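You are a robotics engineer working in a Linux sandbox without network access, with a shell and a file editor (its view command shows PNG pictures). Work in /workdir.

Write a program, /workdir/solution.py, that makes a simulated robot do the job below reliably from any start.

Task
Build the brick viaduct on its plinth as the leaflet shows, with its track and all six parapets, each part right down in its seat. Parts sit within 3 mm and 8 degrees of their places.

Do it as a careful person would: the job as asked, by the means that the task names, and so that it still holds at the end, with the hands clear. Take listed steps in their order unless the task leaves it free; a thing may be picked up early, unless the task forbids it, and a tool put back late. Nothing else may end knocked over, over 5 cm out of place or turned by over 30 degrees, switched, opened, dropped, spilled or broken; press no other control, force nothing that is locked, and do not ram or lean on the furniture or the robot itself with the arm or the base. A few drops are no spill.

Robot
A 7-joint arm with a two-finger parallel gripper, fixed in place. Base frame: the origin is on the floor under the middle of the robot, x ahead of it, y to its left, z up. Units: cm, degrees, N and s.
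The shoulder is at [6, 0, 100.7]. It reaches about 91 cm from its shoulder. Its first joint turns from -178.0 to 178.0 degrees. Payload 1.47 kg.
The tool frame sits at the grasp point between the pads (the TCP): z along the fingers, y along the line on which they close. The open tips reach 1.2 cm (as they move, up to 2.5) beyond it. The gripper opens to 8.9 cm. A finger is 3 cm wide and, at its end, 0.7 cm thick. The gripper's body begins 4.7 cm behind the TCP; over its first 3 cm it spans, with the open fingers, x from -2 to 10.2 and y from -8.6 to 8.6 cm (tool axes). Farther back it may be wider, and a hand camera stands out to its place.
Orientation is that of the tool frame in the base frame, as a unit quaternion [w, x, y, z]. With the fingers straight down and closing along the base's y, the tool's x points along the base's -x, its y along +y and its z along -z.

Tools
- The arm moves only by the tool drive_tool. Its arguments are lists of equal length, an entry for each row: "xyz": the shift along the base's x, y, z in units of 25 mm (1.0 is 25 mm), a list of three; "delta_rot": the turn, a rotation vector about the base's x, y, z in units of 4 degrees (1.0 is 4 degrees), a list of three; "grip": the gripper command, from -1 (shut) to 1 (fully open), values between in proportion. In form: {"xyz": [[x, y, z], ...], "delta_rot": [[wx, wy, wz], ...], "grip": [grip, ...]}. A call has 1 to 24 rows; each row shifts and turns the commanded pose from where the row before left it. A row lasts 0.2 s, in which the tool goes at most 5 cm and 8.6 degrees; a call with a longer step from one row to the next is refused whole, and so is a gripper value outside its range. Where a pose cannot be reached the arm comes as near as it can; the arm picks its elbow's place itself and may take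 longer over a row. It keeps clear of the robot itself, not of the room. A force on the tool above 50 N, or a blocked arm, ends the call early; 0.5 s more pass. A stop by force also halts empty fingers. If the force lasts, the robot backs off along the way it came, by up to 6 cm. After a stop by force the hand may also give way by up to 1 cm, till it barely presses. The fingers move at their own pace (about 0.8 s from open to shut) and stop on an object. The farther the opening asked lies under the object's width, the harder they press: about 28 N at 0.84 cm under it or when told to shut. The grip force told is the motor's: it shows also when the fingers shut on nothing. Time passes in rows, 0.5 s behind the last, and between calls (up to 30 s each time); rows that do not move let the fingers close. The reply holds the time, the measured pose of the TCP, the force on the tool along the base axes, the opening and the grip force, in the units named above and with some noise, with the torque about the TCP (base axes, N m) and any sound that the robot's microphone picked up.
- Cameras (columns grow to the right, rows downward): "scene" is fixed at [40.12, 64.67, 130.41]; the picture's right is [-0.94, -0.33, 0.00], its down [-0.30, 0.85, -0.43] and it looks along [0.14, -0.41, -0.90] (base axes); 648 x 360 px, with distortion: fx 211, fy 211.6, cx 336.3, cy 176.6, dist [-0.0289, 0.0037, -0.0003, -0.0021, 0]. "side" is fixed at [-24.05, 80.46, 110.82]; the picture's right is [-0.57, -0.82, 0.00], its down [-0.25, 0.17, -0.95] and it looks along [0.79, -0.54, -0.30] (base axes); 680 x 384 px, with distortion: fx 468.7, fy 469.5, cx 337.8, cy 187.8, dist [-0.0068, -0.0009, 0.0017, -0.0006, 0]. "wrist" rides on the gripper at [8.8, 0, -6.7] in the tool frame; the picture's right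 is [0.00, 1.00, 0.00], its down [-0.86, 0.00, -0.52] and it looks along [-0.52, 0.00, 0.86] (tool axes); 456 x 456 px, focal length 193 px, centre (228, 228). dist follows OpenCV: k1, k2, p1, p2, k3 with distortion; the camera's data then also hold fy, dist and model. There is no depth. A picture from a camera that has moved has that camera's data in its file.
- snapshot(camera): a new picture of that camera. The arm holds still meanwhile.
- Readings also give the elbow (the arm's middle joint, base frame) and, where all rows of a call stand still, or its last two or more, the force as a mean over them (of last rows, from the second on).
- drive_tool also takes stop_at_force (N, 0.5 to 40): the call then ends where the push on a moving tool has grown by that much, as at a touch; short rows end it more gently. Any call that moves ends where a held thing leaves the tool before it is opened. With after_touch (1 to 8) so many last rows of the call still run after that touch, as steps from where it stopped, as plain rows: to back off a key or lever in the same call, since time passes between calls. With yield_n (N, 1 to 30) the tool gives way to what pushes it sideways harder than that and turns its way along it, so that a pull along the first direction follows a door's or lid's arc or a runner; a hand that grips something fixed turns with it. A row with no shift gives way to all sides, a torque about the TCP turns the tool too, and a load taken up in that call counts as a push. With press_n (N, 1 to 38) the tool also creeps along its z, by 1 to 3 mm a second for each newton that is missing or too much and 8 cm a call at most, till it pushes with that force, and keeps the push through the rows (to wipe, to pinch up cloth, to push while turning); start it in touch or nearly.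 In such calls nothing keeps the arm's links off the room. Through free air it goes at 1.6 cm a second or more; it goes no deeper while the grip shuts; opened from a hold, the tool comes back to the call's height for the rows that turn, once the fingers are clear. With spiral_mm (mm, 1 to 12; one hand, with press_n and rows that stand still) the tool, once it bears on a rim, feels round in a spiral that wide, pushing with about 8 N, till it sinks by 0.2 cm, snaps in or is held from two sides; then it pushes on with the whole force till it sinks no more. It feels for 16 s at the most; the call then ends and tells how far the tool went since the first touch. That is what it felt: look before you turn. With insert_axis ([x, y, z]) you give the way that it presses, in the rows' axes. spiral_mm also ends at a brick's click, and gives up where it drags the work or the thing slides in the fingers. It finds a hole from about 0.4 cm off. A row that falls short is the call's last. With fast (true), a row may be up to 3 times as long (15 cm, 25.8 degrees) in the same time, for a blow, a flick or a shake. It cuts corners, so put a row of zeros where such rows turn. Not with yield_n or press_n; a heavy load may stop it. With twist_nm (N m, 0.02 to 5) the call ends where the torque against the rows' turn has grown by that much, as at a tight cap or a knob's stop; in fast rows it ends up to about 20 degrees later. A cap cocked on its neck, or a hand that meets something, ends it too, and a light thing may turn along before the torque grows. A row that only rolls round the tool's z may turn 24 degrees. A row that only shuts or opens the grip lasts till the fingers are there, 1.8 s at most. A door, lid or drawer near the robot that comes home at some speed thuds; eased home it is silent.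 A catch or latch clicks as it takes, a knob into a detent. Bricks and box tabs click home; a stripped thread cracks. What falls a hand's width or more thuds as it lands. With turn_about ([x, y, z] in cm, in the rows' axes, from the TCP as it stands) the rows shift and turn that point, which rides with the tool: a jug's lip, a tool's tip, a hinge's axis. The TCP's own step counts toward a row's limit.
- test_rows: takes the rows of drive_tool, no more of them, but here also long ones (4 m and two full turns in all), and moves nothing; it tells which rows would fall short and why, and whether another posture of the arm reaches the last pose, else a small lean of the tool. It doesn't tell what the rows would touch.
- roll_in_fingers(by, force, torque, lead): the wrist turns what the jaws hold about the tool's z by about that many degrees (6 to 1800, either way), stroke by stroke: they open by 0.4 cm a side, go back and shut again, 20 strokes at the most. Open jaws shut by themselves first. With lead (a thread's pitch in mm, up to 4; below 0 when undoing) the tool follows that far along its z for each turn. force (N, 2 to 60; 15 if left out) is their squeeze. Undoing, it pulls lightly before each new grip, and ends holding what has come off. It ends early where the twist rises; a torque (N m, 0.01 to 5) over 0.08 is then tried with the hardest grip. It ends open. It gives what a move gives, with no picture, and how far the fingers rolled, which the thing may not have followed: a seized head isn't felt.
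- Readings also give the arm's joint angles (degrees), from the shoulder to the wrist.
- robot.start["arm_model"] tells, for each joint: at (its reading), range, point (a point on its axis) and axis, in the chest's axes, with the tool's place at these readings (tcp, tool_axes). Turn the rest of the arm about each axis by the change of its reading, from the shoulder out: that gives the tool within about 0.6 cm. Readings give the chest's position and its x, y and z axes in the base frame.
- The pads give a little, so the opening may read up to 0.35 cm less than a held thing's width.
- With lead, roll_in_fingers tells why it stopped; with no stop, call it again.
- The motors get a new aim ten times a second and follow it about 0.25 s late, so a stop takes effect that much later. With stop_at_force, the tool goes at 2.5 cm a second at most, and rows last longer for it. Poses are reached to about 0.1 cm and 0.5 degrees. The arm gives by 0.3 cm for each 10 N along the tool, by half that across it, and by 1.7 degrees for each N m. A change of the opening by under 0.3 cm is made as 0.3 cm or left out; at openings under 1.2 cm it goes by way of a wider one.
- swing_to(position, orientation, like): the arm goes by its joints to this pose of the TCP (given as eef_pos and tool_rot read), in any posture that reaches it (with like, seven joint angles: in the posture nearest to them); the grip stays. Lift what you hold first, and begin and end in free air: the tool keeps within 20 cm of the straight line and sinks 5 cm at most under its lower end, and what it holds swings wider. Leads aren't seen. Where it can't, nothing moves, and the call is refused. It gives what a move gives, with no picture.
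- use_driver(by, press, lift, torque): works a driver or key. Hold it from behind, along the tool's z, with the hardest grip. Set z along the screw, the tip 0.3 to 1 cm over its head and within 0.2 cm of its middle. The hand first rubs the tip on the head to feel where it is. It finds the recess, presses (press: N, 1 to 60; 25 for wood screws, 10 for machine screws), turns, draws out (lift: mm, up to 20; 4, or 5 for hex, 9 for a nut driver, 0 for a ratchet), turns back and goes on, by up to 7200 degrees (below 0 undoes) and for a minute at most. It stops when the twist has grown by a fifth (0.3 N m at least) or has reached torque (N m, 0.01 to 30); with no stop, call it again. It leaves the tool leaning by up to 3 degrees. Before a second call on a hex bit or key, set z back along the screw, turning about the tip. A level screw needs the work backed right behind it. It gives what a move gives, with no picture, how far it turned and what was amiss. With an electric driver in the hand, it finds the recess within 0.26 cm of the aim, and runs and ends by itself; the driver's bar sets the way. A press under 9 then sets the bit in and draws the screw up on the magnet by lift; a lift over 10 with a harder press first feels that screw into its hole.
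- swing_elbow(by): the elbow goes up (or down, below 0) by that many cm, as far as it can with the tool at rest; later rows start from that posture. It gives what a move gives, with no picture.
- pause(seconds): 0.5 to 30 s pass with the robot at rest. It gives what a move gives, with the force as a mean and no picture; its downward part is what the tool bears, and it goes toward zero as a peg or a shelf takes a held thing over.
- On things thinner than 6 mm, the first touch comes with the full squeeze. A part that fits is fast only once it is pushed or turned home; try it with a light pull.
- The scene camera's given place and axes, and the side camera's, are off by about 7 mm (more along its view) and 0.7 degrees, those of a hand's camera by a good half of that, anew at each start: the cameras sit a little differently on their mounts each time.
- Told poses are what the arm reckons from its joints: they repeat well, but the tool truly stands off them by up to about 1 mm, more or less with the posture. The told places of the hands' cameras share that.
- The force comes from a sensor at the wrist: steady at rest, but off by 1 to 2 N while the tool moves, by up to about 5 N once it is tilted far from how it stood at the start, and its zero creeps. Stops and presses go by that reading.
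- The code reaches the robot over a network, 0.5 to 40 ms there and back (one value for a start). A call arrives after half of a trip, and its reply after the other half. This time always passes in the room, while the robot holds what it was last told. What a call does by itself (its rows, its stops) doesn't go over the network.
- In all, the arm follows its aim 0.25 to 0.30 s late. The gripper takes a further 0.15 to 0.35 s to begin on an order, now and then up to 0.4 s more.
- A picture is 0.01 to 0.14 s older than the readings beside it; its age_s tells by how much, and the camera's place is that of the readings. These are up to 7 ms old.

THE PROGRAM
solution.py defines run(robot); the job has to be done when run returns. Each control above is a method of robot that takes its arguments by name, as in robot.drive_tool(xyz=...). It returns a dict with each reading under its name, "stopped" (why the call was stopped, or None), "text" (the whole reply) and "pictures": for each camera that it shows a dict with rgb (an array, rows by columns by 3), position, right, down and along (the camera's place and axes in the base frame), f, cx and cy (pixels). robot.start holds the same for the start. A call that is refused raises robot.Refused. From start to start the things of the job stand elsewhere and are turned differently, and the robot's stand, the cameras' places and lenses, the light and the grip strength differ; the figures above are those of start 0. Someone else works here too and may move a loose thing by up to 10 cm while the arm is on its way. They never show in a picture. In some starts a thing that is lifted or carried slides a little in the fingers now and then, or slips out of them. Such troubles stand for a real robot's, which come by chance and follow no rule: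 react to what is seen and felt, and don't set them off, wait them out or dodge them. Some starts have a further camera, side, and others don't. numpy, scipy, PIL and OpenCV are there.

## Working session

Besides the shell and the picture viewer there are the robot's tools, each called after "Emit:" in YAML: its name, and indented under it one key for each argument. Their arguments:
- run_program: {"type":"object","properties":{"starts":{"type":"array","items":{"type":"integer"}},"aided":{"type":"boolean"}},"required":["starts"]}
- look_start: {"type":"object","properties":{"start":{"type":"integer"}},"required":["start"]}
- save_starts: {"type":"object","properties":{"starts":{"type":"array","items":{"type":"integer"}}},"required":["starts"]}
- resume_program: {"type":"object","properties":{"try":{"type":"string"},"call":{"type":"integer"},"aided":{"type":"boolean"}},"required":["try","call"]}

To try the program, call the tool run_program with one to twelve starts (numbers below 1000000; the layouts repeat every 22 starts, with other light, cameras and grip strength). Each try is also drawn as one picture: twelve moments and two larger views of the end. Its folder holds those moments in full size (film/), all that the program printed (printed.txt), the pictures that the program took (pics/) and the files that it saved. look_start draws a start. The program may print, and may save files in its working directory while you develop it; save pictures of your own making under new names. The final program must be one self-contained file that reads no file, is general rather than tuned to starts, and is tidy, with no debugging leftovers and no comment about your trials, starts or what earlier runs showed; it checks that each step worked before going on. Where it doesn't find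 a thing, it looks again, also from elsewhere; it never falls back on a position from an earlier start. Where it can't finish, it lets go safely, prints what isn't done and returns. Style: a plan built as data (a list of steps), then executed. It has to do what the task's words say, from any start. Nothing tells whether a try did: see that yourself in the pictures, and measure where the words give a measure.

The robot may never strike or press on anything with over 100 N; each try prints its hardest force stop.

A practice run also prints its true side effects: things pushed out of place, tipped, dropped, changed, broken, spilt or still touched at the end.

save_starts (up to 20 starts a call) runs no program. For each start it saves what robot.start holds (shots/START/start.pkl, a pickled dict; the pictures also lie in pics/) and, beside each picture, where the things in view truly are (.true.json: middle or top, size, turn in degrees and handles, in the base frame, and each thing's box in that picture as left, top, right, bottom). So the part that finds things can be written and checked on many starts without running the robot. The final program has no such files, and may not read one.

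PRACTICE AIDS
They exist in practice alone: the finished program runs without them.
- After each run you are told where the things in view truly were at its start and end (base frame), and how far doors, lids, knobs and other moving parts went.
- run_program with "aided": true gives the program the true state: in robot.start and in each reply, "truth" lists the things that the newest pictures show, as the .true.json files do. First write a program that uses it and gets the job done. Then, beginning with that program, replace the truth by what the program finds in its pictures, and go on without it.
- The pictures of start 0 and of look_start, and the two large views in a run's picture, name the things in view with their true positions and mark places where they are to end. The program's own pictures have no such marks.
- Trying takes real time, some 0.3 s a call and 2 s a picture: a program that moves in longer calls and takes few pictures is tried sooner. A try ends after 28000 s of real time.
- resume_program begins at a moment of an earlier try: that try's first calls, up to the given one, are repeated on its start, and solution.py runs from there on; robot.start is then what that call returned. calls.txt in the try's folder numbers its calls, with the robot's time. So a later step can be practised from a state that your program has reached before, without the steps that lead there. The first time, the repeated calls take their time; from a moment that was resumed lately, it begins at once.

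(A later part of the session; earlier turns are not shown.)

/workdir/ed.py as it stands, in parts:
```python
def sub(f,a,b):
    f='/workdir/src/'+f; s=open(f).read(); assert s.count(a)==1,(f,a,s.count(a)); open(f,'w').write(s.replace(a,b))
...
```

```bash
cd /workdir && cat src/e_find.py
```

```text
# ------------------------------------------------------------------------------- finding parts

AREA = np.array([(-62.0, -24.0), (62.0, 20.0)])
HUES = np.array([0, 0.25 + 0.255j, 0.48 + 0.36j, 0.28 + 0.42j, 0, 0.38 + 0.56j, 0.03 + 1j])
LEVELS = (-BOARD_THICKNESS, 0.0, 0.7, 2.2)
FACES = [np.eye(4), spin(X, 90), spin(Y, 90)]


def palette_of(site, views):
    """The chroma of each material in this light, from that of the board, the lawn and the table."""
    def median(xs, ys, z):
        points = apply(site, np.array(list(itertools.product(xs, ys, [z])), float))
        seen = np.concatenate([view.at(view.chroma, points[view.shows(points)]) for view in views])
        return np.median(seen.real) + 1j * np.median(seen.imag)

    board = median(range(-17, 18, 2), (-11, -9, -7, 7, 9), 0)
    palette = board + HUES * abs(median(range(-17, 18, 2), (-4, 4), 2.2) - board)
    palette[TABLE] = median((-49, -47, -45, 45, 47, 49), range(-22, 12, 2), -BOARD_THICKNESS)
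    return palette


def leaflet_at(site, x, y, yaw):
    return site @ shift(x, y, -BOARD_THICKNESS) @ spin(Z, yaw) @ spin(X, -30)


def spot_leaflet(site, views, palette):
    """The leaflet's pose: its foot is the line behind the board with table before it and none on it."""
    poses = np.array([leaflet_at(site, *place) for place in itertools.product(
        np.arange(-5, 5.1, 1), np.arange(12.5, 21, 0.25), np.arange(-9, 9.1, 1))])
    foot, scores = np.outer(np.linspace(-20.5, 20.5, 42), X), 0
    for view in views:
        table = np.exp(-0.5 * (np.abs(view.chroma - palette[TABLE]) / 0.08) ** 2)
        before, on = (view.pixels_under(poses, foot + offset) for offset in ((0, -0.35, -0.2), (0, 0, 0.4)))
        scores += ((table[before] - table[on]) * view.free[before] * view.free[on]).sum(1)
    return poses[scores.argmax()]


def levelled(body, height):
    """The body set flat on its lowest face at that height."""
    axes = body.pose[:3, :3]
    up = np.abs(axes[2]).argmax()
    body = body.at(about(body.middle, aligning(axes[:, up] * np.sign(axes[2, up]), Z)) @ body.pose)
    return body.at(shift(0, 0, height - body.bottom) @ body.pose)


def length_of(body):
    """The part's longest side as it lies, as a vector."""
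    axis = (body.shape.size * (1 - body.pose[2, :3] ** 2)).argmax()
    return body.pose[:3, axis] * body.shape.size[axis]


def turned_over(body):
    """The poses that fill the same room as the body's but differ from it."""
    axes = (X, Y, Z) if body.kind == "abutment" else (X,)
    return [body.at(body.pose @ about(body.shape.middle, spin(axis, 180))) for axis in axes]


def plausible(body, colour, support):
    """A parapet's thin sides take on the colour of what is near them."""
    return support > 0.45 and colour > (-0.35 if body.kind == "parapet" else 0.2 if support < 0.65 else 0)


class Ground:
    """The height, in the site, of what loose parts can rest on: one map for under the arches, one for above."""
    CELL, HEADROOM = 0.05, 7.0

    def __init__(self, site, bodies):
        self.to_cells = np.diag([1 / self.CELL, 1 / self.CELL, 1, 1]) @ shift(*-AREA[0], 0) @ invert(site)
        self.size = np.int32((AREA[1] - AREA[0]) / self.CELL)
        maps = np.full((2, *self.size[::-1]), -BOARD_THICKNESS, np.float32)
        boxes = [apply(self.to_cells @ body.pose, corners) for body in [Body(BOARD_TILES, site)] + list(bodies)
                 for corners in box_corners(body.shape.boxes)]
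        for corners in sorted(boxes, key=lambda box: box[:, 2].max()):
            for heights in maps[int(corners[:, 2].min() > self.HEADROOM):]:
                cv2.fillConvexPoly(heights, cv2.convexHull(np.int32(corners[:, :2])), corners[:, 2].max())
        self.lowest, self.highest = (np.array([change(heights, np.ones((7, 7))) for heights in maps])
                                     for change in (cv2.erode, cv2.dilate))

    def allow_for(self, body):
        """Lets things rest on a loose part, too."""
        corners = apply(self.to_cells @ body.pose, box_corners(body.shape.hull))
        under = cv2.fillConvexPoly(np.zeros(self.size[::-1], np.uint8), cv2.convexHull(np.int32(corners[:, :2])), 1) > 0
        self.highest[:, under] = np.maximum(self.highest[:, under], corners[:, 2].max())

    def cells(self, x, y, z):
        return np.int32(z > self.HEADROOM), np.int32(y).clip(0, self.size[1] - 1), np.int32(x).clip(0, self.size[0] - 1)

    def height_at(self, x, y):
        return round(float(self.lowest[self.cells(*((x, y) - AREA[0]) / self.CELL, np.inf)]), 2)

    def depth(self, shape, poses):
        """How far the shape is sunk at each of the poses; below zero it floats."""
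        matrices = self.to_cells @ poses
        x, y, z = (matrices[:, :3, :3] @ shape.edges[::2, 0].T + matrices[:, :3, 3:]).transpose(1, 0, 2)
        cells = self.cells(x, y, z)
        return (self.lowest[cells] - z).max(1).clip(0) - (z - self.highest[cells]).min(1).clip(0)

    def misfit(self, body):
        return abs(self.depth(body.shape, body.pose[None])[0])

    def rested(self, body, eye):
        """The body moved along the line of sight from the eye till it rests on the ground."""
        ray = eye - body.middle
        return body.at(shift(ray / ray[2] * self.depth(body.shape, body.pose[None])[0]) @ body.pose)


class Evidence:
    """Tells for each pixel how much better a part's material fits it than what is known to be there."""

    def __init__(self, world, views, known, grounded=True):
        self.site, self.palette, self.leaflet = world.site, world.palette, world.leaflet
        self.views, self.known, self.tops, self.best_views = views, list(known), {}, {}
        self.gains = {view: self._gain_of(view) for view in views}
        self.ground = Ground(self.site, known) if grounded else None
        self.slots = [part("parapet", self.site @ shift(x, y, 0.3)) for x in (25.6, 37.4) for y in (-9, -13, -17)]

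    def _paint(self, view):
        """The material that each pixel should show, and the height of the top of the box that it belongs to."""
        paint, tops = np.full(view.free.shape, 255, np.uint8), np.zeros_like(view.free)
        for x, y in itertools.product(range(-64, 64, 8), range(-24, 24, 8)):
            view.fill(paint, apply(self.site, CORNERS * (8, 8, 0) + (x, y, -BOARD_THICKNESS)), TABLE)
        for x, z in itertools.product(range(-24, 24, 8), range(0, 32, 4)):
            view.fill(paint, apply(self.leaflet.pose, CORNERS * (8, 0, 4) + (x, 0, z)), 255)
        boxes = [(apply(body.pose, corners), material) for body in [Body(BOARD_TILES, self.site)] + self.known
                 for corners, material in zip(box_corners(body.shape.boxes), body.shape.materials)]
        for corners, material in sorted(boxes, key=lambda box: box[0][:, 2].max()):
            view.fill(paint, corners, material)
            view.fill(tops, corners, max(corners[:, 2].max() - self.site[2, 3], 0))
        return paint, tops

    def _gain_of(self, view):
        redder = np.maximum(view.chroma.real - self.palette[BRICK].real - 0.03, 0)
        chroma = (view.chroma - redder * (1 + 0.16j)).astype(np.complex64)
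        noise = 1.5 / view.tone[..., 1] ** 2

        def likeness(colour, spread):
            return np.exp(-0.5 * (np.abs(chroma - colour) / (spread + noise)) ** 2)

        paint, self.tops[view] = self._paint(view)
        colours = self.palette.astype(np.complex64)
        first, second = (colours[np.minimum(change(paint, np.ones((3, 3))), GRASS)] for change in (cv2.erode, cv2.dilate))
        blend = np.clip(((chroma - first) * np.conj(second - first)).real / (np.abs(second - first) ** 2 + 1e-6), 0, 1)
        behind = np.where(paint <= GRASS, 0.25 + likeness(first + blend * (second - first), 0.03),
                          0.5 + 0.7 * likeness(colours[GRAVEL], 0.05))
        gain = np.zeros((STONE + 1, *paint.shape), np.float32)
        for material in (GRAVEL, BRICK, STONE):
            fit = 0.1 + likeness(colours[material], 0.07 if material == BRICK else 0.05)
            gain[material] = (fit - behind) / (fit + behind) * view.trust * view.free
        gain[BOARD] = view.free
        return gain

    def explain(self, body):
        """Takes the pixels of a body that has been found out of the evidence."""
        self.known.append(body)
        self.ground.allow_for(body)
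        for view, gain in self.gains.items():
            covered = np.zeros_like(view.free)
            for corners in box_corners(body.shape.boxes):
                view.fill(covered, apply(body.pose, corners), 1)
            gain[:, cv2.dilate(covered, np.ones((3, 3))) > 0] = 0

    def views_on(self, body):
        """The few views that show most of the place where the body is."""
        cell = tuple(np.round(body.middle[:2] / 6))
        if cell not in self.best_views:
            points = np.r_[6 * np.array(cell), self.site[2, 3]] + np.vstack([CORNERS * 8, CORNERS * 4 + 2]) - (4, 4, 0)
            skin = body.shape.skin[0] + 0.01 * body.shape.skin[1]
            self.best_views[cell] = sorted(self.views, key=lambda view: -(
                view.shows(points) / np.linalg.norm(points - view.eye, axis=1) ** 2
            ).sum() * (0.1 + view.unhidden(body, skin[::4], self.known).mean()))[:6]
        return self.best_views[cell]

    def weigh(self, body, poses):
        """For poses near the body's: the colour evidence, the area seen and the edge evidence."""
        points, normals, materials, area = body.shape.skin
        colour, seen, lines = np.zeros((3, len(poses)))
        for view in self.views_on(body):
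            gain = self.gains[view]
            to_eye = np.einsum("nji,nj->ni", poses[:, :3, :3], view.eye - poses[:, :3, 3]) - body.shape.middle
            front = view.unhidden(body, points + 0.01 * normals, self.known)
            facing = area * np.maximum(unit(to_eye) @ normals[front].T, 0)
            rows, columns = view.pixels_under(poses, points[front])
            colour += (gain[materials[front], rows, columns] * facing).sum(1)
            seen += (gain[BOARD, rows, columns] * facing).sum(1)
            edge, across, _ = view.edges_of(body, self.known)
            rows, columns = view.pixels_under(poses, edge)
            lines += ((view.grain[rows, columns] * gain[BOARD, rows, columns]) @ (across @ (1, -1j)) ** 2).real
        return colour, seen, lines * body.shape.step

    def score(self, body, poses=None):
        poses = body.pose[None] if poses is None else poses
        colour, seen, lines = self.weigh(body, poses)
        misfit = (np.abs(self.ground.depth(body.shape, poses)) - 0.15).clip(0, 2) if self.ground else 0
        return colour + 0.15 * lines - 0.4 * seen * misfit

    def seeds(self, kind, area, count, cell=0.4):
        """Rough poses where the pictures agree on something of the part's colour and size."""
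        shape = SHAPES[kind]
        size = tuple(np.int32((area[1] - area[0]) / cell))
        images = [np.dstack([gain[np.unique(shape.materials)].max(0), gain[BOARD], self.tops[view]])
                  for view, gain in self.gains.items()]

        @functools.cache
        def layer(z):
            plane = self.site @ shift(*area[0], z) @ np.diag([cell, cell, 1, 1])
            flats = (view.flatten(image, plane, size) for view, image in zip(self.views, images))
            total = sum(flat[..., :2] * (flat[..., 2:] < max(z, 0) + 1.5) for flat in flats)
            return total[..., 0] / (total[..., 1] + 1)

        heights, across, found = np.arange(-0.9, 30, 0.6), np.arange(-18, 19) * cell, []
        for face, level in itertools.product(FACES, {*LEVELS, *(self.ground.height_at(x, 1.6) for x in (-9, 0, 9))}):
            length, width, height = np.abs(face[:3, :3]) @ shape.size
            if height > 4 * min(length, width) and kind != "pier":
                continue
            slab = np.mean([layer(z) for z in heights[(heights > level) & (heights < level + max(height, 0.7))]], 0)
            matches = np.array([cv2.filter2D(slab, -1, np.float32(
                (np.abs(across * np.cos(yaw) + across[:, None] * np.sin(yaw)) < length / 2)
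                & (np.abs(across[:, None] * np.cos(yaw) - across * np.sin(yaw)) < width / 2)))
                for yaw in np.radians(range(0, 180, 10))]) * cell ** 2 / (length * width)
            best = matches.max(0)
            for row, column in zip(*np.nonzero((best > 0.02) & (best == cv2.dilate(best, np.ones((7, 7)))))):
                place = np.r_[area[0] + cell * np.array([column, row]), level + height / 2]
                if level < 1 or (np.abs(place[:2]) < PLINTH.hull[1, :2]).all():
                    turn = spin(Z, 10 * matches[:, row, column].argmax()) @ face
                    found.append((best[row, column], part(kind, self.site @ shift(place) @ turn @ shift(-shape.middle))))
        found = [body for _, body in sorted(found, key=lambda item: -item[0])[:12 * count]]
        chosen = []
        for body in sorted(found, key=lambda body: -self.score(body)[0]):
            if sum(np.linalg.norm(body.middle - other.middle) < 3 for other in chosen) < 2:
                chosen.append(body)
        return chosen[:2 * count]

    def search(self, body, pivot=None, reach=0.6, rounds=6):
        """Climbs to the best pose near a rough one; with a pivot, only across and about that axis."""
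        lever = np.linalg.norm(body.shape.size * (1 - np.eye(3)), axis=1) / 2
        axis = np.arange(3) == pivot
        spread = np.diag(np.r_[np.ones(3), 1 / lever] * reach * (np.r_[~axis, axis] if axis.any() else 1)) ** 2
        for _ in range(rounds):
            steps = RANDOM.multivariate_normal(np.zeros(6), spread, 60 if axis.any() else 150)
            motions = np.tile(np.eye(4), (len(steps), 1, 1))
            motions[:, :3, :3], motions[:, :3, 3] = Rotation.from_rotvec(steps[:, 3:]).as_matrix(), steps[:, :3]
            scores = self.score(body, body.pose @ about(body.shape.middle, motions))
            best = steps[np.argsort(-scores)[:len(steps) // 10]]
            body = body.at(body.pose @ about(body.shape.middle, twist(best.mean(0))))
            spread = 0.25 * spread + 0.75 * best.T @ best / len(best)
        return body

    def pattern(self, body):
        """For a track, from -1 to 1: how well the side that lies up, patterned or plain, fits its pose."""
        if body.kind != "track" or abs(body.pose[2, 2]) < 0.8:
            return 0.0
        up = np.sign(body.pose[2, 2])
        points = np.array(list(itertools.product(np.linspace(-6, 6, 20), np.linspace(-0.6, 0.6, 5), [0.4 + 0.45 * up])))
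        grain = np.concatenate([view.at(view.grain, apply(body.pose, points[view.unhidden(body, points, self.known)]))
                                for view in self.views_on(body)])
        return up * np.clip((np.abs(grain) - 0.25).sum() / (0.1 * len(grain) + 1), -1, 1)

    def settle(self, body):
        """Fits the edges, either way up, and flat on whatever it may stand on if that fits as well."""
        views = self.views_on(body)
        ways = sorted([body] + turned_over(body), key=lambda way: -self.score(way)[0] * (1 + 0.05 * way.pose[2, 2]))[:2]
        ways += [self.search(way, rounds=10) for way in ways]
        fits = [fit_edges(way, views, self.known, radii=(2, 1.5, 1.5)) for way in ways]
        eye = np.mean([view.eye for view in views], 0)
        fits += [fit_edges(self.ground.rested(way, eye), views, self.known, (1, 1, 0.01, 1, 1, 15), radii=(2, 1.5))
                 for way, _ in fits if 0.15 < self.ground.misfit(way) < 2]
        flats = []
        for (way, _), level in itertools.product(fits, LEVELS):
            flat = levelled(way, self.site[2, 3] + level)
            if (flat.distance(way) < 0.9 and self.ground.misfit(flat) < 0.06
                    and all(flat.distance(other) > 0.15 for other in flats)):
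                flats.append(flat)
        for flat in flats:
            flat, support = fit_edges(flat, views, self.known, LEVEL, radii=(2, 1.5, 1.5))
            fits.append((flat, support + 0.1))
        for slot in self.slots:
            if body.kind == "parapet" and abs(body.pose[2, 2]) > 0.9 and np.linalg.norm(slot.middle - body.middle) < 1:
                flat, support = fit_edges(slot, views, self.known, np.multiply(LEVEL, 0.1), radii=(2, 1.5))
                fits.append((flat, support + 0.2))

        def merit(way, support):
            colour, seen, _ = self.weigh(way, way.pose[None])
            return (support + 0.5 * colour[0] / (seen[0] + 1e-6) - 0.5 * max(self.ground.misfit(way) - 0.12, 0)
                    + 0.08 * way.pose[2, 2] + 0.15 * self.pattern(way))
        return max(fits, key=lambda fit: merit(*fit))[0]

    def quality(self, body):
        """How well the colours and the edges bear a body out, each from 0 to 1, and the area seen."""
        colour, seen, _ = self.weigh(body, body.pose[None])
        support = fit_edges(body, self.views_on(body), self.known, (0.01,) * 6, radii=(2,))[1]
        return colour[0] / (0.6 * seen[0] + 1e-6), support, seen[0]

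    def belies(self, body):
        """Whether the place of a body is in plain view, and the body is not there."""
        colour, support, seen = self.quality(body)
        if DEBUG: DEBUG('seen', body, round(colour, 2), round(support, 2), round(seen / body.shape.face, 1))
        return seen > 2 * body.shape.face and not plausible(body, colour, support)

    def other_readings(self, body):
        """The best two poses found from starts at which the part leans or, if it is stout, is turned."""
        axes = [axis for axis in body.pose[:3, :3].T if abs(axis[2]) < 0.8]
        starts = [way.at(about(way.middle, spin(axis, tilt)) @ way.pose)
                  for way in [body] + turned_over(body) * (body.kind == "abutment") for axis in axes for tilt in (-22, 22)]
        if np.linalg.norm(length_of(body)) < 6:
            starts += [body.at(about(body.middle, spin(Z, yaw)) @ body.pose) for yaw in range(30, 360, 30)]
        return sorted((self.search(start, reach=0.9, rounds=8) for start in starts), key=lambda way: -self.score(way)[0])[:2]

    def confirm(self, *rivals):
        """The best of these readings of one thing, if the pictures bear it out; it then counts as known."""
        readings = sorted(map(self.settle, rivals), key=lambda body: -self.score(body)[0])
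        colour, support, _ = self.quality(readings[0])
        if support < 0.6 and colour > 0.05:
            readings += [self.settle(way) for reading in readings[:2] for way in self.other_readings(reading)]
        body = max(readings, key=lambda body: self.score(body)[0] * (0.5 + self.quality(body)[1]))
        colour, support, seen = self.quality(body)
        if DEBUG: DEBUG(self, body)
        if plausible(body, colour, support) and seen > 0.8 * body.shape.face:
            self.explain(body)
            return body
        return None

    def find(self, missing, area, likely):
        """Looks for the missing kinds, also at likely poses: big parts before parapets, the plainest first."""
        found = []
        for group in ([kind for kind in missing if kind != "parapet"], [kind for kind in missing if kind == "parapet"]):
            wanted = None
            while group and len(group) != wanted:
                wanted = len(group)
                rough = [self.search(seed, np.abs(seed.pose[2, :3]).argmax()) for kind in sorted(set(group))
                         for seed in self.seeds(kind, area, group.count(kind) + 1)] + self.slots + likely
                while rough := [body for body in rough if body.kind in group
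                                and all(clearance(body.hull(), other.hull()) > -0.4 for other in found)]:
                    scores, rough = zip(*sorted(((self.score(body)[0], body) for body in rough), key=lambda pair: -pair[0]))
                    if scores[0] < 0:
                        break
                    rivals = [rough[0]] + [body for score, body in zip(scores[1:], rough[1:]) if score > 0.4 * scores[0]
                                           and clearance(body.hull(), rough[0].hull()) < -0.4][:3]
                    rough = [body for body in rough if body not in rivals]
                    if body := self.confirm(*rivals):
                        found.append(body)
                        group.remove(body.kind)
        return found

DEBUG=None
```

```bash
cd /workdir && cat devrun.py mk.sh q24.py q16.py dq.sh dg.sh; ls runs | tail
```

```text
"""dev wrapper: records calls, prints diagnostics"""
import sys,os,pickle,time,traceback,shutil
import numpy as np
KN={'viaduct abutment':'abutment','viaduct pier':'pier','viaduct arch':'arch','deck slab':'deck','viaduct track':'track','parapet wall':'parapet'}
LIMITS={'setbacks':7,'sim':1300}
class Cap(Exception): pass
class Rec:
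    def __init__(s,r): s.r=r; s.start=r.start; s.Refused=r.Refused; s.log=[]; s.truth=[]; s.t=0; s.n=0
    def __getattr__(s,name):
        def call(**k):
            s.n+=1
            if s.t-s.start['t']>LIMITS['sim']: raise Cap()
            try: out=getattr(s.r,name)(**k)
            except s.r.Refused as e: s.log.append((name,k,str(e))); s.note('REFUSED',name,str(e)[:150]); raise
            s.t=out.get('t',s.t)
            if out.get('stopped') and 'as was asked' not in out['stopped']: s.note('STOP',out['stopped'][:150])
            if name=='snapshot': s.truth=out.get('truth') or []
            s.log.append((name,k,out)); return out
        return call
    def note(s,*a):
        with open('diag.txt','a') as f: print('%4d %4.0f'%(s.n,s.t),*a,file=f)
def hook(via,rec):
    B={}; init=via.Builder.__init__
    def ini(self,robot): init(self,robot); B['b']=self
    via.Builder.__init__=ini
    r=lambda a,n=2:np.round(a,n).tolist()
    def loc(b):
        w=B['b'].world; l=via.invert(w.site)@b.pose
        return '%s(%.2f,%.2f,%.2f y%.0f t%.0f)'%(b.kind[:3],*via.apply(l,b.shape.middle),np.degrees(np.arctan2(l[1,0],l[0,0])),via.tilt_of(l[:3,2]))
    def err(b):
        c=[t for t in rec.truth if KN.get(t['name'])==b.kind]
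        if not c: return ''
        t=min(c,key=lambda t:np.linalg.norm(t['centre']-b.middle)); d=(b.middle-t['centre'])@B['b'].world.site[:3,:3]
        return 'e%s t%s'%(str(r(d)).replace(' ',''),t['tilt']) if np.linalg.norm(d)<3 else ''
    def dbg(what,*a):
        if not isinstance(what,str): rec.note('   confirm',loc(a[0]),r(what.quality(a[0])),err(a[0])); return
        if what=='hold':
            d=via.apply(a[1].pose,a[1].shape.middle)-via.apply(a[0].pose,a[0].shape.middle); rec.note('  hold',r(d),r(via.turn_between(a[0].pose,a[1].pose),1),r(a[2]),err(a[1].at(B['b'].hand.pose@a[1].pose)))
        elif what=='sight': rec.note('  sight',r(a[1].middle-a[0].middle),r(a[2]),err(a[1]))
        elif what=='insert': rec.note('  insert',a[1],'gap',r(a[2]),'seat',r((via.invert(B['b'].world.site@a[0].place)@a[4])[:2,3]))
        elif what=='judge': rec.note('  judge',loc(a[1]),r(a[2]),r(a[3]),err(a[1]))
        elif what=='plan':
            w=B['b'].world; rec.plans[rec.n]=dict(state(w),step=a[0].name,body=(a[1].kind,a[1].pose))
            t=a[2]
            if isinstance(t,via.Drag): rec.note('PLAN',a[0].name,loc(t.body),'drag',r(t.move@w.site[:3,:3],1)[:2],'t%.0f'%via.tilt_of(-t.tool[:3,2])); return
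            a=(a[0],t.body if t else a[1]); rec.note('PLAN',a[0].name,loc(a[1]),t and '%s cost %.1f w%.1f o%.1f t%.0f>%.0f sq%d'%('seat' if t.seats else loc(a[1].at(t.goal)),t.cost,t.grasp.width,t.opening,via.tilt_of(-(a[1].pose@t.grasp.pose)[:3,2]),via.tilt_of(-(t.goal@t.grasp.pose)[:3,2]),t.grasp.square))
        else: rec.note(what,*[loc(x) if hasattr(x,'kind') and hasattr(x,'pose') else x for x in a])
    via.DEBUG=dbg; rec.plans={}; rec.reviews={}
    def state(w): return dict(site=w.site,mount=w.mount,palette=w.palette,leaflet=w.leaflet.pose,loose=[(b.kind,b.pose) for b in w.loose],seated={n:(b.kind,b.pose) for n,b in w.seated.items()})
    look=via.Hand.look; review=via.World.review
    def lk(self,mount): v=look(self,mount); v.call=rec.n; return v
    def rv(self,views,area,suspect=None):
        rec.reviews[rec.n]=dict(state(self),views=[v.call for v in views],area=area,suspect=suspect and (suspect.kind,suspect.pose))
        t=time.process_time(); review(self,views,area,suspect)
        if self.missing(): rec.note('MISSING',self.missing())
        rec.reviews[rec.n]['after']=[(b.kind,b.pose) for b in self.loose]
    via.Hand.look=lk; via.World.review=rv
    def pr(*a):
        (B.get('n',0)<6 or 'not done' in str(a)) and print(*a); rec.note('!!',*a); B['n']=B.get('n',0)+1
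        if B['n']>=LIMITS['setbacks']: raise Cap()
    via.print=pr
    return B
def run(robot,main=None):
    shutil.copy('/workdir/via.py','via_used.py'); sys.path.insert(0,os.getcwd()); import via_used as via
    rec=Rec(robot); B=hook(via,rec); t0=time.time()
    try: (main(via,rec) if main else via.run(rec))
    except Cap: print('CAP')
    except Exception: print(traceback.format_exc()[-900:]); rec.note(traceback.format_exc())
    finally:
        import cv2
        for _,_,o in rec.log:
            for p in (o.get('pictures') or {}).values() if isinstance(o,dict) else (): p['rgb']=cv2.imencode('.png',p['rgb'])[1]
        pickle.dump((robot.start,rec.log),open('rec.pkl','wb')); st=dict(robot.start); st.pop('pictures',None); pickle.dump((st,rec.plans,rec.reviews),open('states.pkl','wb'))
        print('calls',rec.n,'sim',round(rec.t),'real',round(time.time()-t0),'cpu',round(time.process_time()))
cat /workdir/src/[a-z]_*.py > /workdir/via.py
"""replay reviews with all seated parts in doubt"""
from q12 import *
def rp(run,call,doubt=True):
    st,plans,rev=pickle.load(open(f'runs/{run}/states.pkl','rb')); start,log=LOG.setdefault(run,rr.load(run)) if run not in LOG else LOG[run]
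    s=rev[call]; r=R(); r.start=st; w=World(Hand(r),PLAN); w.site,w.mount,w.palette=s['site'],s['mount'],s['palette']; w.leaflet=Body(LEAFLET,s['leaflet'])
    w.loose=[part(k,p) for k,p in s['loose']]; w.seated={n:part(k,p) for n,(k,p) in s['seated'].items()}; V=[]
    for i in s['views']:
        j=i-1
        while isinstance(log[j][2],str) or log[j][0]=='snapshot': j-=1
        V.append(wrist_view(rr.pic(log[i][2]),log[j][2],w.mount))
    sus=s['suspect'] and next((b for b in w.loose if np.allclose(b.pose,s['suspect'][1])),None)
    if doubt: w.doubted=set(w.seated)
    before=list(w.loose); S=set(w.seated); B=[]; f=w.check_seated
    w.check_seated=lambda v:(f(v),B.extend(w.belied))
    t=time.time(); w.review(V,s['area'],sus)
    print(run[:3]+run[9:],call,len(V),'belied',B,'unseated',S-set(w.seated) or '','miss',w.missing(),[loc(w,b) for b in w.loose if b not in before],'%.0fs'%(time.time()-t),flush=True); return w,V
LOG={}
if __name__=='__main__':
    run=sys.argv[1]; rev=pickle.load(open(f'runs/{run}/states.pkl','rb'))[2]
    for c in (map(int,sys.argv[2:]) if sys.argv[2:] else sorted(rev)[1:]): rp(run,c)
"""replay a recorded plan: q16.py run call"""
from q12 import *
def plan(run,call):
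    st,plans,rev=pickle.load(open(f'runs/{run}/states.pkl','rb')); s=plans[call]
    r=R(); r.start=st; w=World(Hand(r),PLAN); w.site,w.mount,w.palette=s['site'],s['mount'],s['palette']; w.leaflet=Body(LEAFLET,s.get('leaflet',leaflet_at(w.site,0,14,0)))
    w.loose=[part(k,p) for k,p in s['loose']]; w.seated={n:part(k,p) for n,(k,p) in s['seated'].items()}
    b=next(b for b in w.loose if np.allclose(b.pose,s['body'][1])); step=next(p for p in PLAN if p.name==s['step']); return w,b,step
if __name__=='__main__':
  for c in sys.argv[2:]:
    w,b,step=plan(sys.argv[1],int(c)); P=Planner(w); print(step.name,[loc(w,o) for o in w.loose if np.linalg.norm(o.middle-b.middle)<15])
    print(' ->',show(w,P.choose(b,w.site@step.place,FITS[step.kind].proud)))
#!/bin/sh
./dg.sh "$1" $2 $3 | grep -v "insert.*gap -\?0.[01]\| judge.*\[-\?0.0[0-9]*\(,-\?0.0[0-9]*\)\?\]\|seat cost [012]\|insert \[0,0\]\| stand .* -\?0.0"
#!/bin/sh
# compact diag: dg.sh run [from] [to]
for d in /workdir/runs/$1; do echo "== $d"; awk -v f=${2:-0} -v t=${3:-99999} '$1>=f && $1<=t' $d/diag.txt | grep -v "confirm\| seen \|REFUSED swing\| gauge -\?0.0" | grep -v "hold \[-\?0.0[0-9]*, -\?0.0[0-9]*, -\?0.0[0-9]*\] \[-\?0\.[0-9], -\?0\.[0-9], -\?0\.[0-9]\]" | grep -v "sight \[.*\] 0\.[5-9]" | sed 's/, /,/g; s/  */ /g; s/PLAN [a-z ]* \([a-z]*(\)/P \1/; s/\(\.[0-9]\)[0-9]\([, ]\)\(.*t[0-9]*)\)/\1\2\3/' | cut -c1-125; done
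026_start9
027_start110
027_start119
027_start18
027_start21
028_start0
029_start110
029_start119
029_start18
029_start21
```

```bash
cd /workdir && cat src/d_view.py; cat ed.py; cat q12.py | head -40
```

```text
# ------------------------------------------------------------------------------------ pictures

def read_map(image, pixels):
    pixels = pixels.astype(np.float32)
    return cv2.remap(image, pixels[..., 0], pixels[..., 1], cv2.INTER_CUBIC, borderMode=cv2.BORDER_REPLICATE)


class View:
    """A picture with its camera, and the maps that the searches read."""

    def __init__(self, picture, camera, tool=None, opening=OPEN):
        rgb = np.ascontiguousarray(picture["rgb"])
        self.camera, self.tool = camera, tool
        self.lens = np.array([(picture["f"], 0, picture["cx"] - 0.5),
                              (0, picture.get("fy", picture["f"]), picture["cy"] - 0.5), (0, 0, 1)])
        if picture.get("dist") is not None:
            rgb = cv2.undistort(rgb, self.lens, np.asarray(picture["dist"], float))
        self.height, self.width = rgb.shape[:2]
        smooth = cv2.GaussianBlur(rgb.astype(np.float32), (0, 0), 0.6)
        self.tone = np.sqrt(smooth + 8)
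        logs = np.log(cv2.GaussianBlur(smooth, (0, 0), 0.5) + 2)
        self.chroma = (logs[..., 0] - logs[..., 1]) + 1j * (logs[..., 1] - logs[..., 2])
        self.trust = np.clip((smooth[..., 1] - 12) / 30, 0, 1)
        slope = (cv2.Sobel(self.tone, -1, 1, 0) + 1j * cv2.Sobel(self.tone, -1, 0, 1)) / 8
        grain = (slope ** 2).sum(2) / ((np.abs(slope) ** 2).sum(2) + 0.3 ** 2)
        self.grain = cv2.GaussianBlur(grain.real, (0, 0), 0.8) + 1j * cv2.GaussianBlur(grain.imag, (0, 0), 0.8)
        self.free = np.zeros(rgb.shape[:2], np.uint8)
        self.free[4:-4, 4:-4] = 1
        if tool is not None:
            self._mask_hand(opening)

    def _mask_hand(self, opening):
        boxes = finger_boxes(opening)
        boxes[:, 0, 2] = np.maximum(boxes[:, 0, 2], -6)
        for corners in box_corners(boxes):
            self.fill(self.free, apply(self.tool, corners), 0)
        self.free[int(self.lens[1, 2] + 0.7 * self.lens[1, 1]):] = 0
        self.free = cv2.erode(self.free, np.ones((5, 5)))

    @property
    def eye(self):
        return self.camera[:3, 3]

    def projection(self):
        return self.lens @ invert(self.camera)[:3]

    def project(self, points):
        rays = apply(self.projection(), points)
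        return rays[..., :2] / np.maximum(rays[..., 2:], 1e-3), rays[..., 2]

    def pixels_under(self, poses, points):
        """Rows and columns of the points at each of the poses; what is out of view lands on the rim."""
        matrices = (self.projection() @ poses).astype(np.float32)
        rays = matrices[:, :, :3] @ points.T.astype(np.float32) + matrices[:, :, 3:]
        pixels = rays[:, :2] / np.maximum(rays[:, 2:], 1e-3) + 0.5
        return pixels[:, 1].clip(0, self.height - 1).astype(int), pixels[:, 0].clip(0, self.width - 1).astype(int)

    def at(self, image, points):
        return image[self.pixels_under(np.eye(4)[None], points)][0]

    def shows(self, points):
        return self.at(self.free, points) > 0

    def fill(self, image, corners, value):
        pixels, depth = self.project(corners)
        if depth.min() > 1:
            cv2.fillConvexPoly(image, cv2.convexHull(np.int32(pixels * 8 + 0.5)), int(value), cv2.LINE_8, 3)

    def flatten(self, image, plane, size):
        """The image as it lies on a plane, whose pose is scaled to take cells to places."""
        return cv2.warpPerspective(image, self.projection() @ plane[:, (0, 1, 3)], size,
                                   flags=cv2.INTER_LINEAR | cv2.WARP_INVERSE_MAP)

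    def unhidden(self, body, points, others):
        """Which points, given in the body's frame, show in the picture."""
        world = apply(body.pose, points)
        seen = self.shows(world)
        for other in [body] + self.in_front(body, others):
            back = invert(other.pose)
            seen[seen] = ~hidden(other.shape.boxes, apply(back, world[seen]), apply(back, self.eye))
        return seen

    def in_front(self, body, others):
        """The others that may hide some of the body."""
        middle, reach = body.middle, np.linalg.norm(body.shape.size) / 2
        line, near = self.eye - middle, []
        for other in others:
            offset = other.middle - middle
            off_line = offset - line * np.clip(offset @ line / (line @ line), 0, 1)
            if np.linalg.norm(off_line) < reach + np.linalg.norm(other.shape.size) / 2:
                near.append(other)
        return near

    def edges_of(self, body, others=(), outline=False):
        """The body's edge points that show, and the normal to each edge in the picture."""
        points, along, out = body.shape.edges.transpose(1, 0, 2)
        seen = self.unhidden(body, points + 0.02 * out, others)
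        if outline:
            to_eye = unit(apply(invert(body.pose), self.eye) - points)
            seen &= np.abs((out * to_eye).sum(1)) < np.abs((np.cross(out, along) * to_eye).sum(1))
        points, along = points[seen], along[seen]
        run = self.project(apply(body.pose, points + 0.01 * along))[0] - self.project(apply(body.pose, points))[0]
        return points, unit(run)[:, ::-1] * (-1, 1), np.linalg.norm(run, axis=1) * 100

    def find_edges(self, image, pixels, normals, radius):
        """How far along each normal the nearest clear step in the image lies, and how clear it is."""
        steps = np.arange(-radius - 1, radius + 1.01, 0.5)
        lines = pixels[:, None] + steps[:, None] * normals[:, None]
        sideways = normals[:, None, ::-1] * (-1.5, 1.5)
        profile = sum(read_map(image, lines + side * sideways) for side in (-1, 0, 1)) / 3
        profile = profile.reshape(*lines.shape[:2], -1)
        slope, steps = np.linalg.norm(profile[:, 2:] - profile[:, :-2], axis=2), steps[1:-1]
        before, here, after = slope[:, :-2], slope[:, 1:-1], slope[:, 2:]
        merit = ((here >= after) & (here > before)) * np.minimum(here, 0.8) * np.exp(-1.4 * (steps[1:-1] / radius) ** 2)
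        pick = np.arange(len(pixels)), merit.argmax(1)
        before, here, after = before[pick], here[pick], after[pick]
        offset = steps[pick[1] + 1] + 0.25 * (before - after) / np.minimum(before - 2 * here + after, -1e-6)
        found = merit[pick] > 0
        return np.where(found, offset, 0), found * np.clip((here - 0.1) / 0.4, 0, 1)


def fixed_view(picture):
    return View(picture, frame(np.column_stack([picture[axis] for axis in ("right", "down", "along")]),
                               picture["position"]))


def edge_equations(view, body, others, radius, image=None):
    """Weighted normal equations' rows for a small motion of the body, in the base frame."""
    points, normals, _ = view.edges_of(body, others, outline=image is not None)
    if not len(points):
        return np.zeros((0, 3)), np.zeros((0, 3)), np.zeros(0), np.zeros(0)
    world = apply(body.pose, points)
    pixels, depth = view.project(world)
    offset, clear = view.find_edges(view.tone if image is None else image, pixels, normals, radius)
    rows = view.projection()[:, :3]
    pull = (normals @ rows[:2] - (normals * pixels).sum(1)[:, None] * rows[2]) / depth[:, None]
    return world, pull, offset, clear


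def twist(step):
    return shift(step[:3]) @ spin(np.degrees(step[3:]))


FREE = (1, 1, 1, 15, 15, 15)
LEVEL = (1, 1, 0.005, 0.05, 0.05, 15)


def fit_edges(body, views, others=(), slack=FREE, axes=np.eye(3), radii=(3, 2, 2, 1.5, 1.5)):
    """Draws the body's edges onto those in the pictures.

    slack tells how far (cm and degrees, along and about the axes) it is expected to be off.
    Returns the body and the share of its visible edges that the pictures bear out.
    """
    basis = np.kron(np.eye(2), axes)
    prior = basis @ np.diag(1 / np.r_[slack[:3], np.radians(slack[3:])] ** 2) @ basis.T
    moved, support = np.zeros(6), 0.0
    for radius in radii:
        world, pull, offset, clear = map(np.concatenate, zip(*(edge_equations(v, body, others, radius) for v in views)))
        if len(world) < 8:
            return body, 0.0
        rows = np.hstack([pull, np.cross(world - body.middle, pull)])
        step = np.zeros(6)
        for _ in range(3):
            weight = clear / (1 + ((offset - rows @ step) * 3 / radius) ** 2)
            step = np.linalg.solve((rows.T * weight) @ rows + prior, rows.T @ (weight * offset) - prior @ moved)
        moved += step
        body = body.at(about(body.middle, twist(step)) @ body.pose)
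        support = np.mean(np.minimum(2 * clear, 1) * np.exp(-((offset - rows @ step) / 0.9) ** 2))
    return body, support


def green_of(view):
    lean = view.chroma.imag - view.chroma.real
    return np.clip((lean - 0.25) / 0.25, 0, 1) * (view.chroma.real < 0.14) * view.free


def spot_plinth(views, middle, span, heights, cell):
    """The best match of a green slab flanked by blue: its site frame and the match, 0 to 1."""
    size = int(2 * span / cell)
    across = np.arange(-int(22 / cell), int(22 / cell) + 1) * cell
    colours = [np.dstack([green_of(v), (v.chroma.real + v.chroma.imag < 0.03) * v.free, v.free])
               .astype(np.float32) for v in views]
    best = (-1, None)
    for height in heights:
        plane = shift(middle[0] - span, middle[1] - span, height) @ np.diag([cell, cell, 1, 1])
        total = sum(view.flatten(image, plane, (size, size)) for view, image in zip(views, colours))
        green, blue = (total[..., i] / np.maximum(total[..., 2], 1) for i in (0, 1))
        for yaw in np.radians(np.arange(0, 180, 3)):
            u = np.abs(across * np.cos(yaw) + across[:, None] * np.sin(yaw))
            v = np.abs(across[:, None] * np.cos(yaw) - across * np.sin(yaw))
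            slab, flanks = (u < 17.8) & (v < 5), (u < 18) & (v > 6.5) & (v < 10)
            border = (u < 20.5) & (v < 8) & ~slab
            match = (cv2.filter2D(green, -1, slab / slab.sum() - border / border.sum(), borderType=0)
                     + 0.5 * cv2.filter2D(blue, -1, flanks / flanks.sum(), borderType=0)) / 1.3
            _, score, _, (column, row) = cv2.minMaxLoc(match)
            if score > best[0]:
                best = (score, shift(apply(plane, np.array([column, row, -2.2]))) @ spin(Z, np.degrees(yaw)))
    score, site = best
    return (site if site[:2, 1] @ site[:2, 3] > 0 else site @ spin(Z, 180)), score


def calibrate(site, views, height=None):
    """Fits the plinth and the camera's seat on the hand together, and corrects the views."""
    if height is not None:
        site = shift(0, 0, height - site[2, 3]) @ site
    lawns = [cv2.GaussianBlur(3 * green_of(view).astype(np.float32), (0, 0), 1) for view in views]
    prior = np.diag(1 / np.array([3, 3, 3 if height is None else 1e-4, 1e-5, 1e-5, 0.1] + [0.5] * 3 + [0.01] * 3) ** 2)
    moved = np.zeros(12)
    for radius in (14, 10, 7, 5, 4, 3, 2, 2, 1.5, 1.5):
        parts = []
        for view, lawn in zip(views, lawns):
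            rough = radius > 3
            world, pull, offset, clear = edge_equations(
                view, Body(LAWN if rough else PLINTH, site), (), radius, lawn if rough else None)
            turn = view.camera[:3, :3]
            parts.append((np.hstack([pull, np.cross(world - site[:3, 3], pull),
                                     -pull @ turn, -np.cross(world - view.eye, pull) @ turn]), offset, clear))
        rows, offset, clear = map(np.concatenate, zip(*parts))
        step = np.zeros(12)
        for _ in range(4):
            weight = clear / (1 + ((offset - rows @ step) * 3 / radius) ** 2)
            step = np.linalg.solve((rows.T * weight) @ rows + prior, rows.T @ (weight * offset) - prior @ moved)
        moved += step
        site = about(site[:3, 3], twist(step[:6])) @ site
        for view in views:
            view.camera = view.camera @ twist(step[6:])
    support = np.mean(np.minimum(2 * clear, 1) * np.exp(-((offset - rows @ step) / 0.9) ** 2))
    return site, invert(views[0].tool) @ views[0].camera, support


def pose_of(reading):
    w, x, y, z = reading["tool_rot"]
    return frame(Rotation.from_quat([x, y, z, w]).as_matrix(), reading["eef_pos"])


def wrist_view(picture, reading, mount):
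    """The picture's own axes give the tool's turn more finely than the reading does."""
    axes = np.column_stack([picture[axis] for axis in ("right", "down", "along")])
    tool = frame(Rotation.from_matrix(axes @ CAMERA_MOUNT[:3, :3].T).as_matrix(), reading["eef_pos"])
    return View(picture, tool @ mount, tool, reading["width"])


def sub(f,a,b):
    f='/workdir/src/'+f; s=open(f).read(); assert s.count(a)==1,(f,a,s.count(a)); open(f,'w').write(s.replace(a,b))
def between(f,a,b,new):
    """replace from the start of a up to the start of b"""
    f='/workdir/src/'+f; s=open(f).read(); assert s.count(a)==1,(f,a,s.count(a)); i=s.index(a); j=s.index(b,i+1) if b else len(s); open(f,'w').write(s[:i]+new+s[j:])
"""replay reviews: q12.py run call..."""
from q6 import *
import via
def loc(w,b):
    l=invert(w.site)@b.pose; return '%s(%.2f,%.2f,%.2f y%.0f t%.0f)'%(b.kind[:3],*apply(l,b.shape.middle),np.degrees(np.arctan2(l[1,0],l[0,0])),tilt_of(l[:3,2]))
def replay(run,call,verbose=True):
    st,plans,rev=pickle.load(open(f'runs/{run}/states.pkl','rb'))
    w0,V0,_,_=review(run,min(rev)); L=Body(LEAFLET,spot_leaflet(w0.site,V0,w0.palette))
    w,V,a,sus=review(run,call); w.leaflet=L; before=list(w.loose)
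    via.DEBUG=(lambda what,*a: isinstance(what,str) or print('   confirm',loc(w,a[0]),np.round(what.quality(a[0]),2))) if verbose else None
    t=time.time(); w.review(V,a,sus); via.DEBUG=None
    new=[b for b in w.loose if b not in before]
    print(run,call,'missing',w.missing(),'doubt',w.doubted,[loc(w,b) for b in new],'%.0fs'%(time.time()-t)); return w,V,new
def show(w,t):
    if t is None: return None
    if isinstance(t,Drag): return loc(w,t.body)+' drag %s t%d'%((t.move@w.site[:3,:3]).round(1)[:2],tilt_of(-t.tool[:3,2]))
    return loc(w,t.body)+' -> '+('seat' if t.seats else loc(w,t.body.at(t.goal)))+' cost %.1f w%.1f o%.1f t%d sq%d'%(t.cost,t.grasp.width,t.opening,tilt_of(-(t.body.pose@t.grasp.pose)[:3,2]),t.grasp.square)
if __name__=='__main__':
    for c in sys.argv[2:]:
        w,V,new=replay(sys.argv[1],int(c))
        for b in new:
            step=next((s for s in w.open_steps() if s.kind==b.kind),None)
            if step: print('  plan',show(w,Planner(w).choose(b,w.site@step.place,FITS[b.kind].proud)))
```

```bash
cd /workdir && cp -r src src_v7 && python - <<'E'
from ed import *
sub('e_find.py',"return seen > 2 * body.shape.face and not plausible","return seen > 1.2 * body.shape.face and not plausible")
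E
sh mk.sh; (python q24.py 027_start110 635; python q24.py 027_start119 705; python q24.py 029_start110 565 593 609) > o1.txt 2>&1 & (python q24.py 027_start21 773; python q24.py 029_start18 357) > o2.txt 2>&1; wait; cat o1.txt o2.txt
```

```text
027110 635 4 belied ['right deck'] unseated {'right deck'} miss [] ['tra(8.84,-0.67,13.91 y1 t3)', 'dec(8.18,-4.35,2.80 y23 t180)'] 7s
027119 705 4 belied ['right deck'] unseated {'right deck'} miss [] ['tra(6.77,0.09,13.43 y10 t6)', 'dec(-1.28,-9.44,0.98 y156 t16)'] 11s
029110 565 4 belied [] unseated  miss [] ['dec(0.33,0.08,12.95 y-2 t4)'] 4s
029110 593 14 belied [] unseated  miss [] [] 2s
029110 609 8 belied [] unseated  miss [] [] 1s
02721 773 4 belied ['left track', 'middle deck', 'left deck'] unseated {'left track', 'left deck'} miss [] ['tra(6.75,-0.01,13.34 y1 t0)', 'tra(-6.92,-0.06,13.28 y-2 t0)', 'dec(-0.28,8.34,0.60 y-1 t180)'] 11s
02918 357 4 belied ['right pier'] unseated {'right pier'} miss [] ['arc(-0.47,0.63,6.33 y101 t90)', 'pie(5.39,0.01,7.46 y0 t9)'] 18s
```

```bash
cd /workdir && ./dq.sh 029_start119 900 | tail -75; cat exp5.py
```

```text
== /workdir/runs/029_start119
 913 1466 P par(-0.0,8.38,0.29 y1 t90) drag [-28.5,0.0] t10
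 946 1525 P par(-23.9,8.87,0.29 y0 t90) par(-33.00,-2.00,4.39 y-90 t90) cost 8.0 w1.7 o3.5 t20>70 sq1
 979 1582 P par(-33.0,-1.97,4.39 y53 t90) par(-36.00,-2.00,0.85 y-60 t0) cost 5.9 w0.6 o2.4 t70>20 sq1
 995 1610 hold [0.04,-0.03,0.16] [0.0,2.6,-0.1] [0.94,0.88,0.94,0.71,0.79] e[-0.02,-0.02,-0.11] t0
1020 1651 DROP over seat near middle parapet [-0.1 -0.2 1.2 0.7]
1020 1651 !! the parapet has left the fingers
1031 1665 P par(-0.0,-1.71,13.55 y0 t74) None
1031 1665 !! the parapet can be neither grasped nor pushed
1040 1688 P par(-0.0,-1.70,13.58 y0 t74) par(-33.00,-2.00,0.48 y135 t74) cost 26.8 w3.2 o5.0 t7>7 sq0
1048 1708 !! the fingers missed the parapet
1059 1723 P par(0.0,-1.72,13.54 y-0 t74) None
1059 1723 !! the parapet can be neither grasped nor pushed
1068 1744 P par(0.0,-1.70,13.61 y-1 t74) par(-33.00,-2.00,0.48 y-46 t74) cost 28.0 w3.1 o4.9 t7>7 sq0
1076 1762 !! the fingers missed the parapet
1086 1778 P par(0.0,-2.05,13.57 y-18 t77) par(-33.00,-2.00,4.39 y60 t90) cost 11.1 w1.7 o3.5 t38>58 sq1
1165 1908 P par(-32.9,-1.94,4.39 y-123 t90) seat cost 6.4 w0.6 o2.4 t58>32 sq1
1194 1954 P par(45.2,-3.69,-0.35 y108 t0) par(-33.00,-2.00,0.85 y-90 t0) cost 4.0 w0.8 o2.0 t15>15 sq0
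1204 1970 hold [-0.16,-0.04,0.08] [1.6,-2.7,-0.1] [0.95,0.6,0.88,0.85,1.1,1.09,0.91] e[0.01,0.22,-0.15] t15
1267 2068 !! the viaduct is built
"""recovery practice: parts are let fall just above their seats"""
import numpy as np,exp3
def main(via,rec,quota,chance=None):
    from types import SimpleNamespace as NS
    V=NS(**vars(via)); g=np.random.default_rng(int(rec.start['pictures']['wrist']['rgb'].sum())); insert=via.Builder.insert; left=dict(quota); done=set()
    def ins(self,step,goal):
        todo=sum(s.kind==step.kind and s.name not in self.world.seated for s in via.PLAN)
        if step.name not in done and left.get(step.kind,0)>0 and g.random()<left[step.kind]/todo:
            left[step.kind]-=1; done.add(step.name); h=self.hand; k=g.choice([0.3,1.0]); d=g.uniform(-1,1,4)*(1.5*k,0.7*k,1.5,4*k)+(0,0,1.5,0); mid=goal[:3,3]
            pose=via.shift(self.world.site[:3,:3]@np.r_[d[:2],via.FITS[step.kind].hover+d[2]])@via.about(mid,via.spin(V.Z,d[3]))@goal
            h.travel(pose@via.invert(h.held.pose),self.world.obstacles()); lost=h.load; h.grip(h.reading['width']+0.7); rec.note('DROP over seat',step.name,d.round(1)); raise via.Setback('the %s has left the fingers'%step.kind,lost)
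        return insert(self,step,goal)
    via.Builder.insert=ins
    exp3.main(via,rec,chance or {})
```

```bash
cd /workdir && ./dq.sh 029_start21 760 800; ./dq.sh 029_start21 960 1010
```

```text
== /workdir/runs/029_start21
 761 1166 P par(44.9,-1.29,-0.26 y55 t97) par(-33.00,-9.50,4.39 y-30 t90) cost 8.0 w1.7 o2.9 t25>58 sq1
 782 1211 !! the hand fell short
 783 1212 !! the hand fell short
== /workdir/runs/029_start21
 980 1517 P par(9.6,-6.38,0.29 y-4 t90) drag [3.2,-3.2] t38
 990 1539 !! there is no free way
```

```bash
cd /workdir && python rr.py 029_start21 776-790 | cut -c1-420; python rr.py 029_start21 980-993 | cut -c1-330; cat rr.py
```

```text
776 drive d[-1.44, 1.32, 0.39] n2 g0.40  t1200 [47.44, 32.13, 101.08] w 1.73 27.6 F [0.7, -0.6, -0.9]  
777 drive d[0.0, 0.0, -12.92] n5 g0.40  t1202 [47.42, 32.14, 88.26] w 1.73 27.6 F [0.2, -0.5, 0.1]  
778 drive d[0.0, 0.0, -6.0] n12 g0.40 6 t1205 [47.36, 32.15, 82.2] w 1.73 27.6 F [0.3, -0.5, -0.4]  
779 snapshot
780 drive d[0.01, -0.02, -0.5] n2 g0.40 3 t1206 [47.37, 32.16, 81.7] w 1.73 28.0 F [0.4, -0.3, -0.5]  
781 drive d[0.0, 0.0, -1.5] n5 g0.40 2.5 t1207 [47.41, 32.13, 80.19] w 1.73 27.8 F [0.4, -0.2, -0.1]  
782 drive d[0.0, 0.0, -2.0] n17 g0.40 2.5 t1211 [48.18, 32.2, 79.2] w 1.73 28.1 F [0.3, -0.1, -0.4]  
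783 drive d[0.0, 0.0, 2.0] n2 g0.40  t1212 [47.35, 32.12, 80.21] w 1.73 28.1 F [-0.1, 0.6, -0.6]  
784 drive d[0.0, 0.0, 2.0] n2 g0.40  t1213 [47.41, 32.08, 82.17] w 1.73 28.1 F [-0.2, -0.4, -1.0]  
785 snapshot
786 drive d[0.0, 0.0, 7.97] n3 g0.40  t1215 [47.37, 32.07, 90.18] w 1.73 28.3 F [0.3, -0.5, -0.5]  
787 swing  t1217 [42.56, 33.66, 90.21] w 1.73 27.9 F [0.1, -0.7, -0.3]  
788 drive d[0.0, 0.0, -2.0] n1 g0.40  t1218 [42.49, 33.71, 88.19] w 1.73 28.0 F [-0.4, -0.6, -0.5]  
789 drive d[0.0, 0.0, -6.0] n12 g0.40 6 t1221 [42.54, 33.71, 82.17] w 1.73 27.7 F [-0.2, -0.4, -0.3]  
790 snapshot

980 snapshot
981 drive d[0.0, 0.0, 0.0] n1 g0.00  t1522 [40.96, 1.83, 82.27] w 0.0 22.9 F [-0.2, 0.0, 0.9]  
982 drive d[0.0, 0.0, 14.89] n5 g0.00  t1524 [40.94, 1.86, 97.12] w 0.0 22.7 F [-0.4, 0.0, 0.8]  
983 swing  t1526 [48.47, -12.6, 97.2] w 0.0 22.4 F [0.2, -0.2, 0.7]  
984 drive d[-1.44, 0.43, -16.0] n6 g0.00  t1528 [47.13, -12.1, 81.1] w 0.0 22.3 F [0.4, -0.2, 0.3]  
985 drive d[0.0, 0.0, -2.0] n7 g0.00 2.5 t1530 [47.1, -12.15, 79.17] w 0.0 22.6 F [0.1, -0.4, 0.7]  
986 drive d[0.0, 0.0, -2.0] n17 g0.00 2.5 t1533 [47.1, -12.15, 77.93] w 0.0 22.6 F [-0.5, -0.3, 1.4] stopped in row 13: the force o 
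987 drive d[0.0, 0.0, -0.1] n1 g0.00  t1534 [47.12, -12.17, 77.93] w 0.0 22.8 F [-0.3, -0.1, 3.1]  
988 drive d[-3.18, -3.18, -0.0] n9 g0.00 15 t1536 [43.99, -15.29, 77.89] w 0.0 22.8 F [0.9, 0.0, 3.7]  
989 drive d[0.0, 0.0, 5.0] n2 g0.00  t1537 [43.87, -15.28, 82.82] w 0.0 22.3 F [0.0, 0.0, 0.5]  
990 drive d[0.0, 0.0, 0.0] n1 g8.89  t1539 [43.91, -15.29, 82.83] w 8.88 0.1 F [-0.4, -0.2, 0.5]  
991 drive d[-2.45, 0.16, 3.16] n5 g8.89  t1541 [41.46, -15.16, 86.01] w 8.88 0.1 F [0.5, 0.0, 0.5]  
992 swing  t1543 [47.64, 10.98, 96.01] w 8.88 0.1 F [0.3, -0.1, 0.6]  
993 snapshot

"""read a recorded run: python rr.py run a b   prints calls; import for load()"""
import sys,pickle,glob,numpy as np,cv2
def load(run):
    d='/workdir/runs/'+run; start,log=pickle.load(open(d+'/rec.pkl','rb')); return start,[None]+log
def pic(o):
    p=dict(o['pictures']['wrist']); p['rgb']=cv2.imdecode(p['rgb'],1); return p
def show(log,a,b):
    for i in range(a,b+1):
        n,k,o=log[i]
        if isinstance(o,str): print(i,n,'REFUSED',o[:80]); continue
        if n=='snapshot': print(i,n); continue
        s=''
        if n=='drive_tool': s='d%s n%d g%.2f %s'%(np.round(np.sum(k['xyz'],0)*2.5,2).tolist(),len(k['xyz']),(k['grip'][0]+1)/2*8.89,k.get('stop_at_force',''))
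        print(i,n[:5],s,'t%.0f'%o['t'],o['eef_pos'],'w',o['width'],o['grip_force'],'F',o['wrist_force'],(o['stopped'] or '')[:30],o.get('sound',''))
def sheet(log,ids,out='v/m.png',crop=None,sc=1,cols=3):
    ims=[]
    for i in ids:
        while log[i][0]!='snapshot': i+=1
        im=pic(log[i][2])['rgb'][...,::-1]
        if crop: im=im[crop[1]:crop[3],crop[0]:crop[2]]
        im=cv2.resize(np.ascontiguousarray(im),None,fx=sc,fy=sc,interpolation=cv2.INTER_CUBIC); cv2.putText(im,str(i),(5,18),0,0.6,(0,255,255),2); ims.append(im)
    while len(ims)%cols: ims.append(0*ims[0])
    cv2.imwrite(out,np.vstack([np.hstack(ims[i:i+cols]) for i in range(0,len(ims),cols)]))
if __name__=='__main__':
    start,log=load(sys.argv[1])
    for r in sys.argv[2:]: show(log,*map(int,r.split('-'))); print()
```

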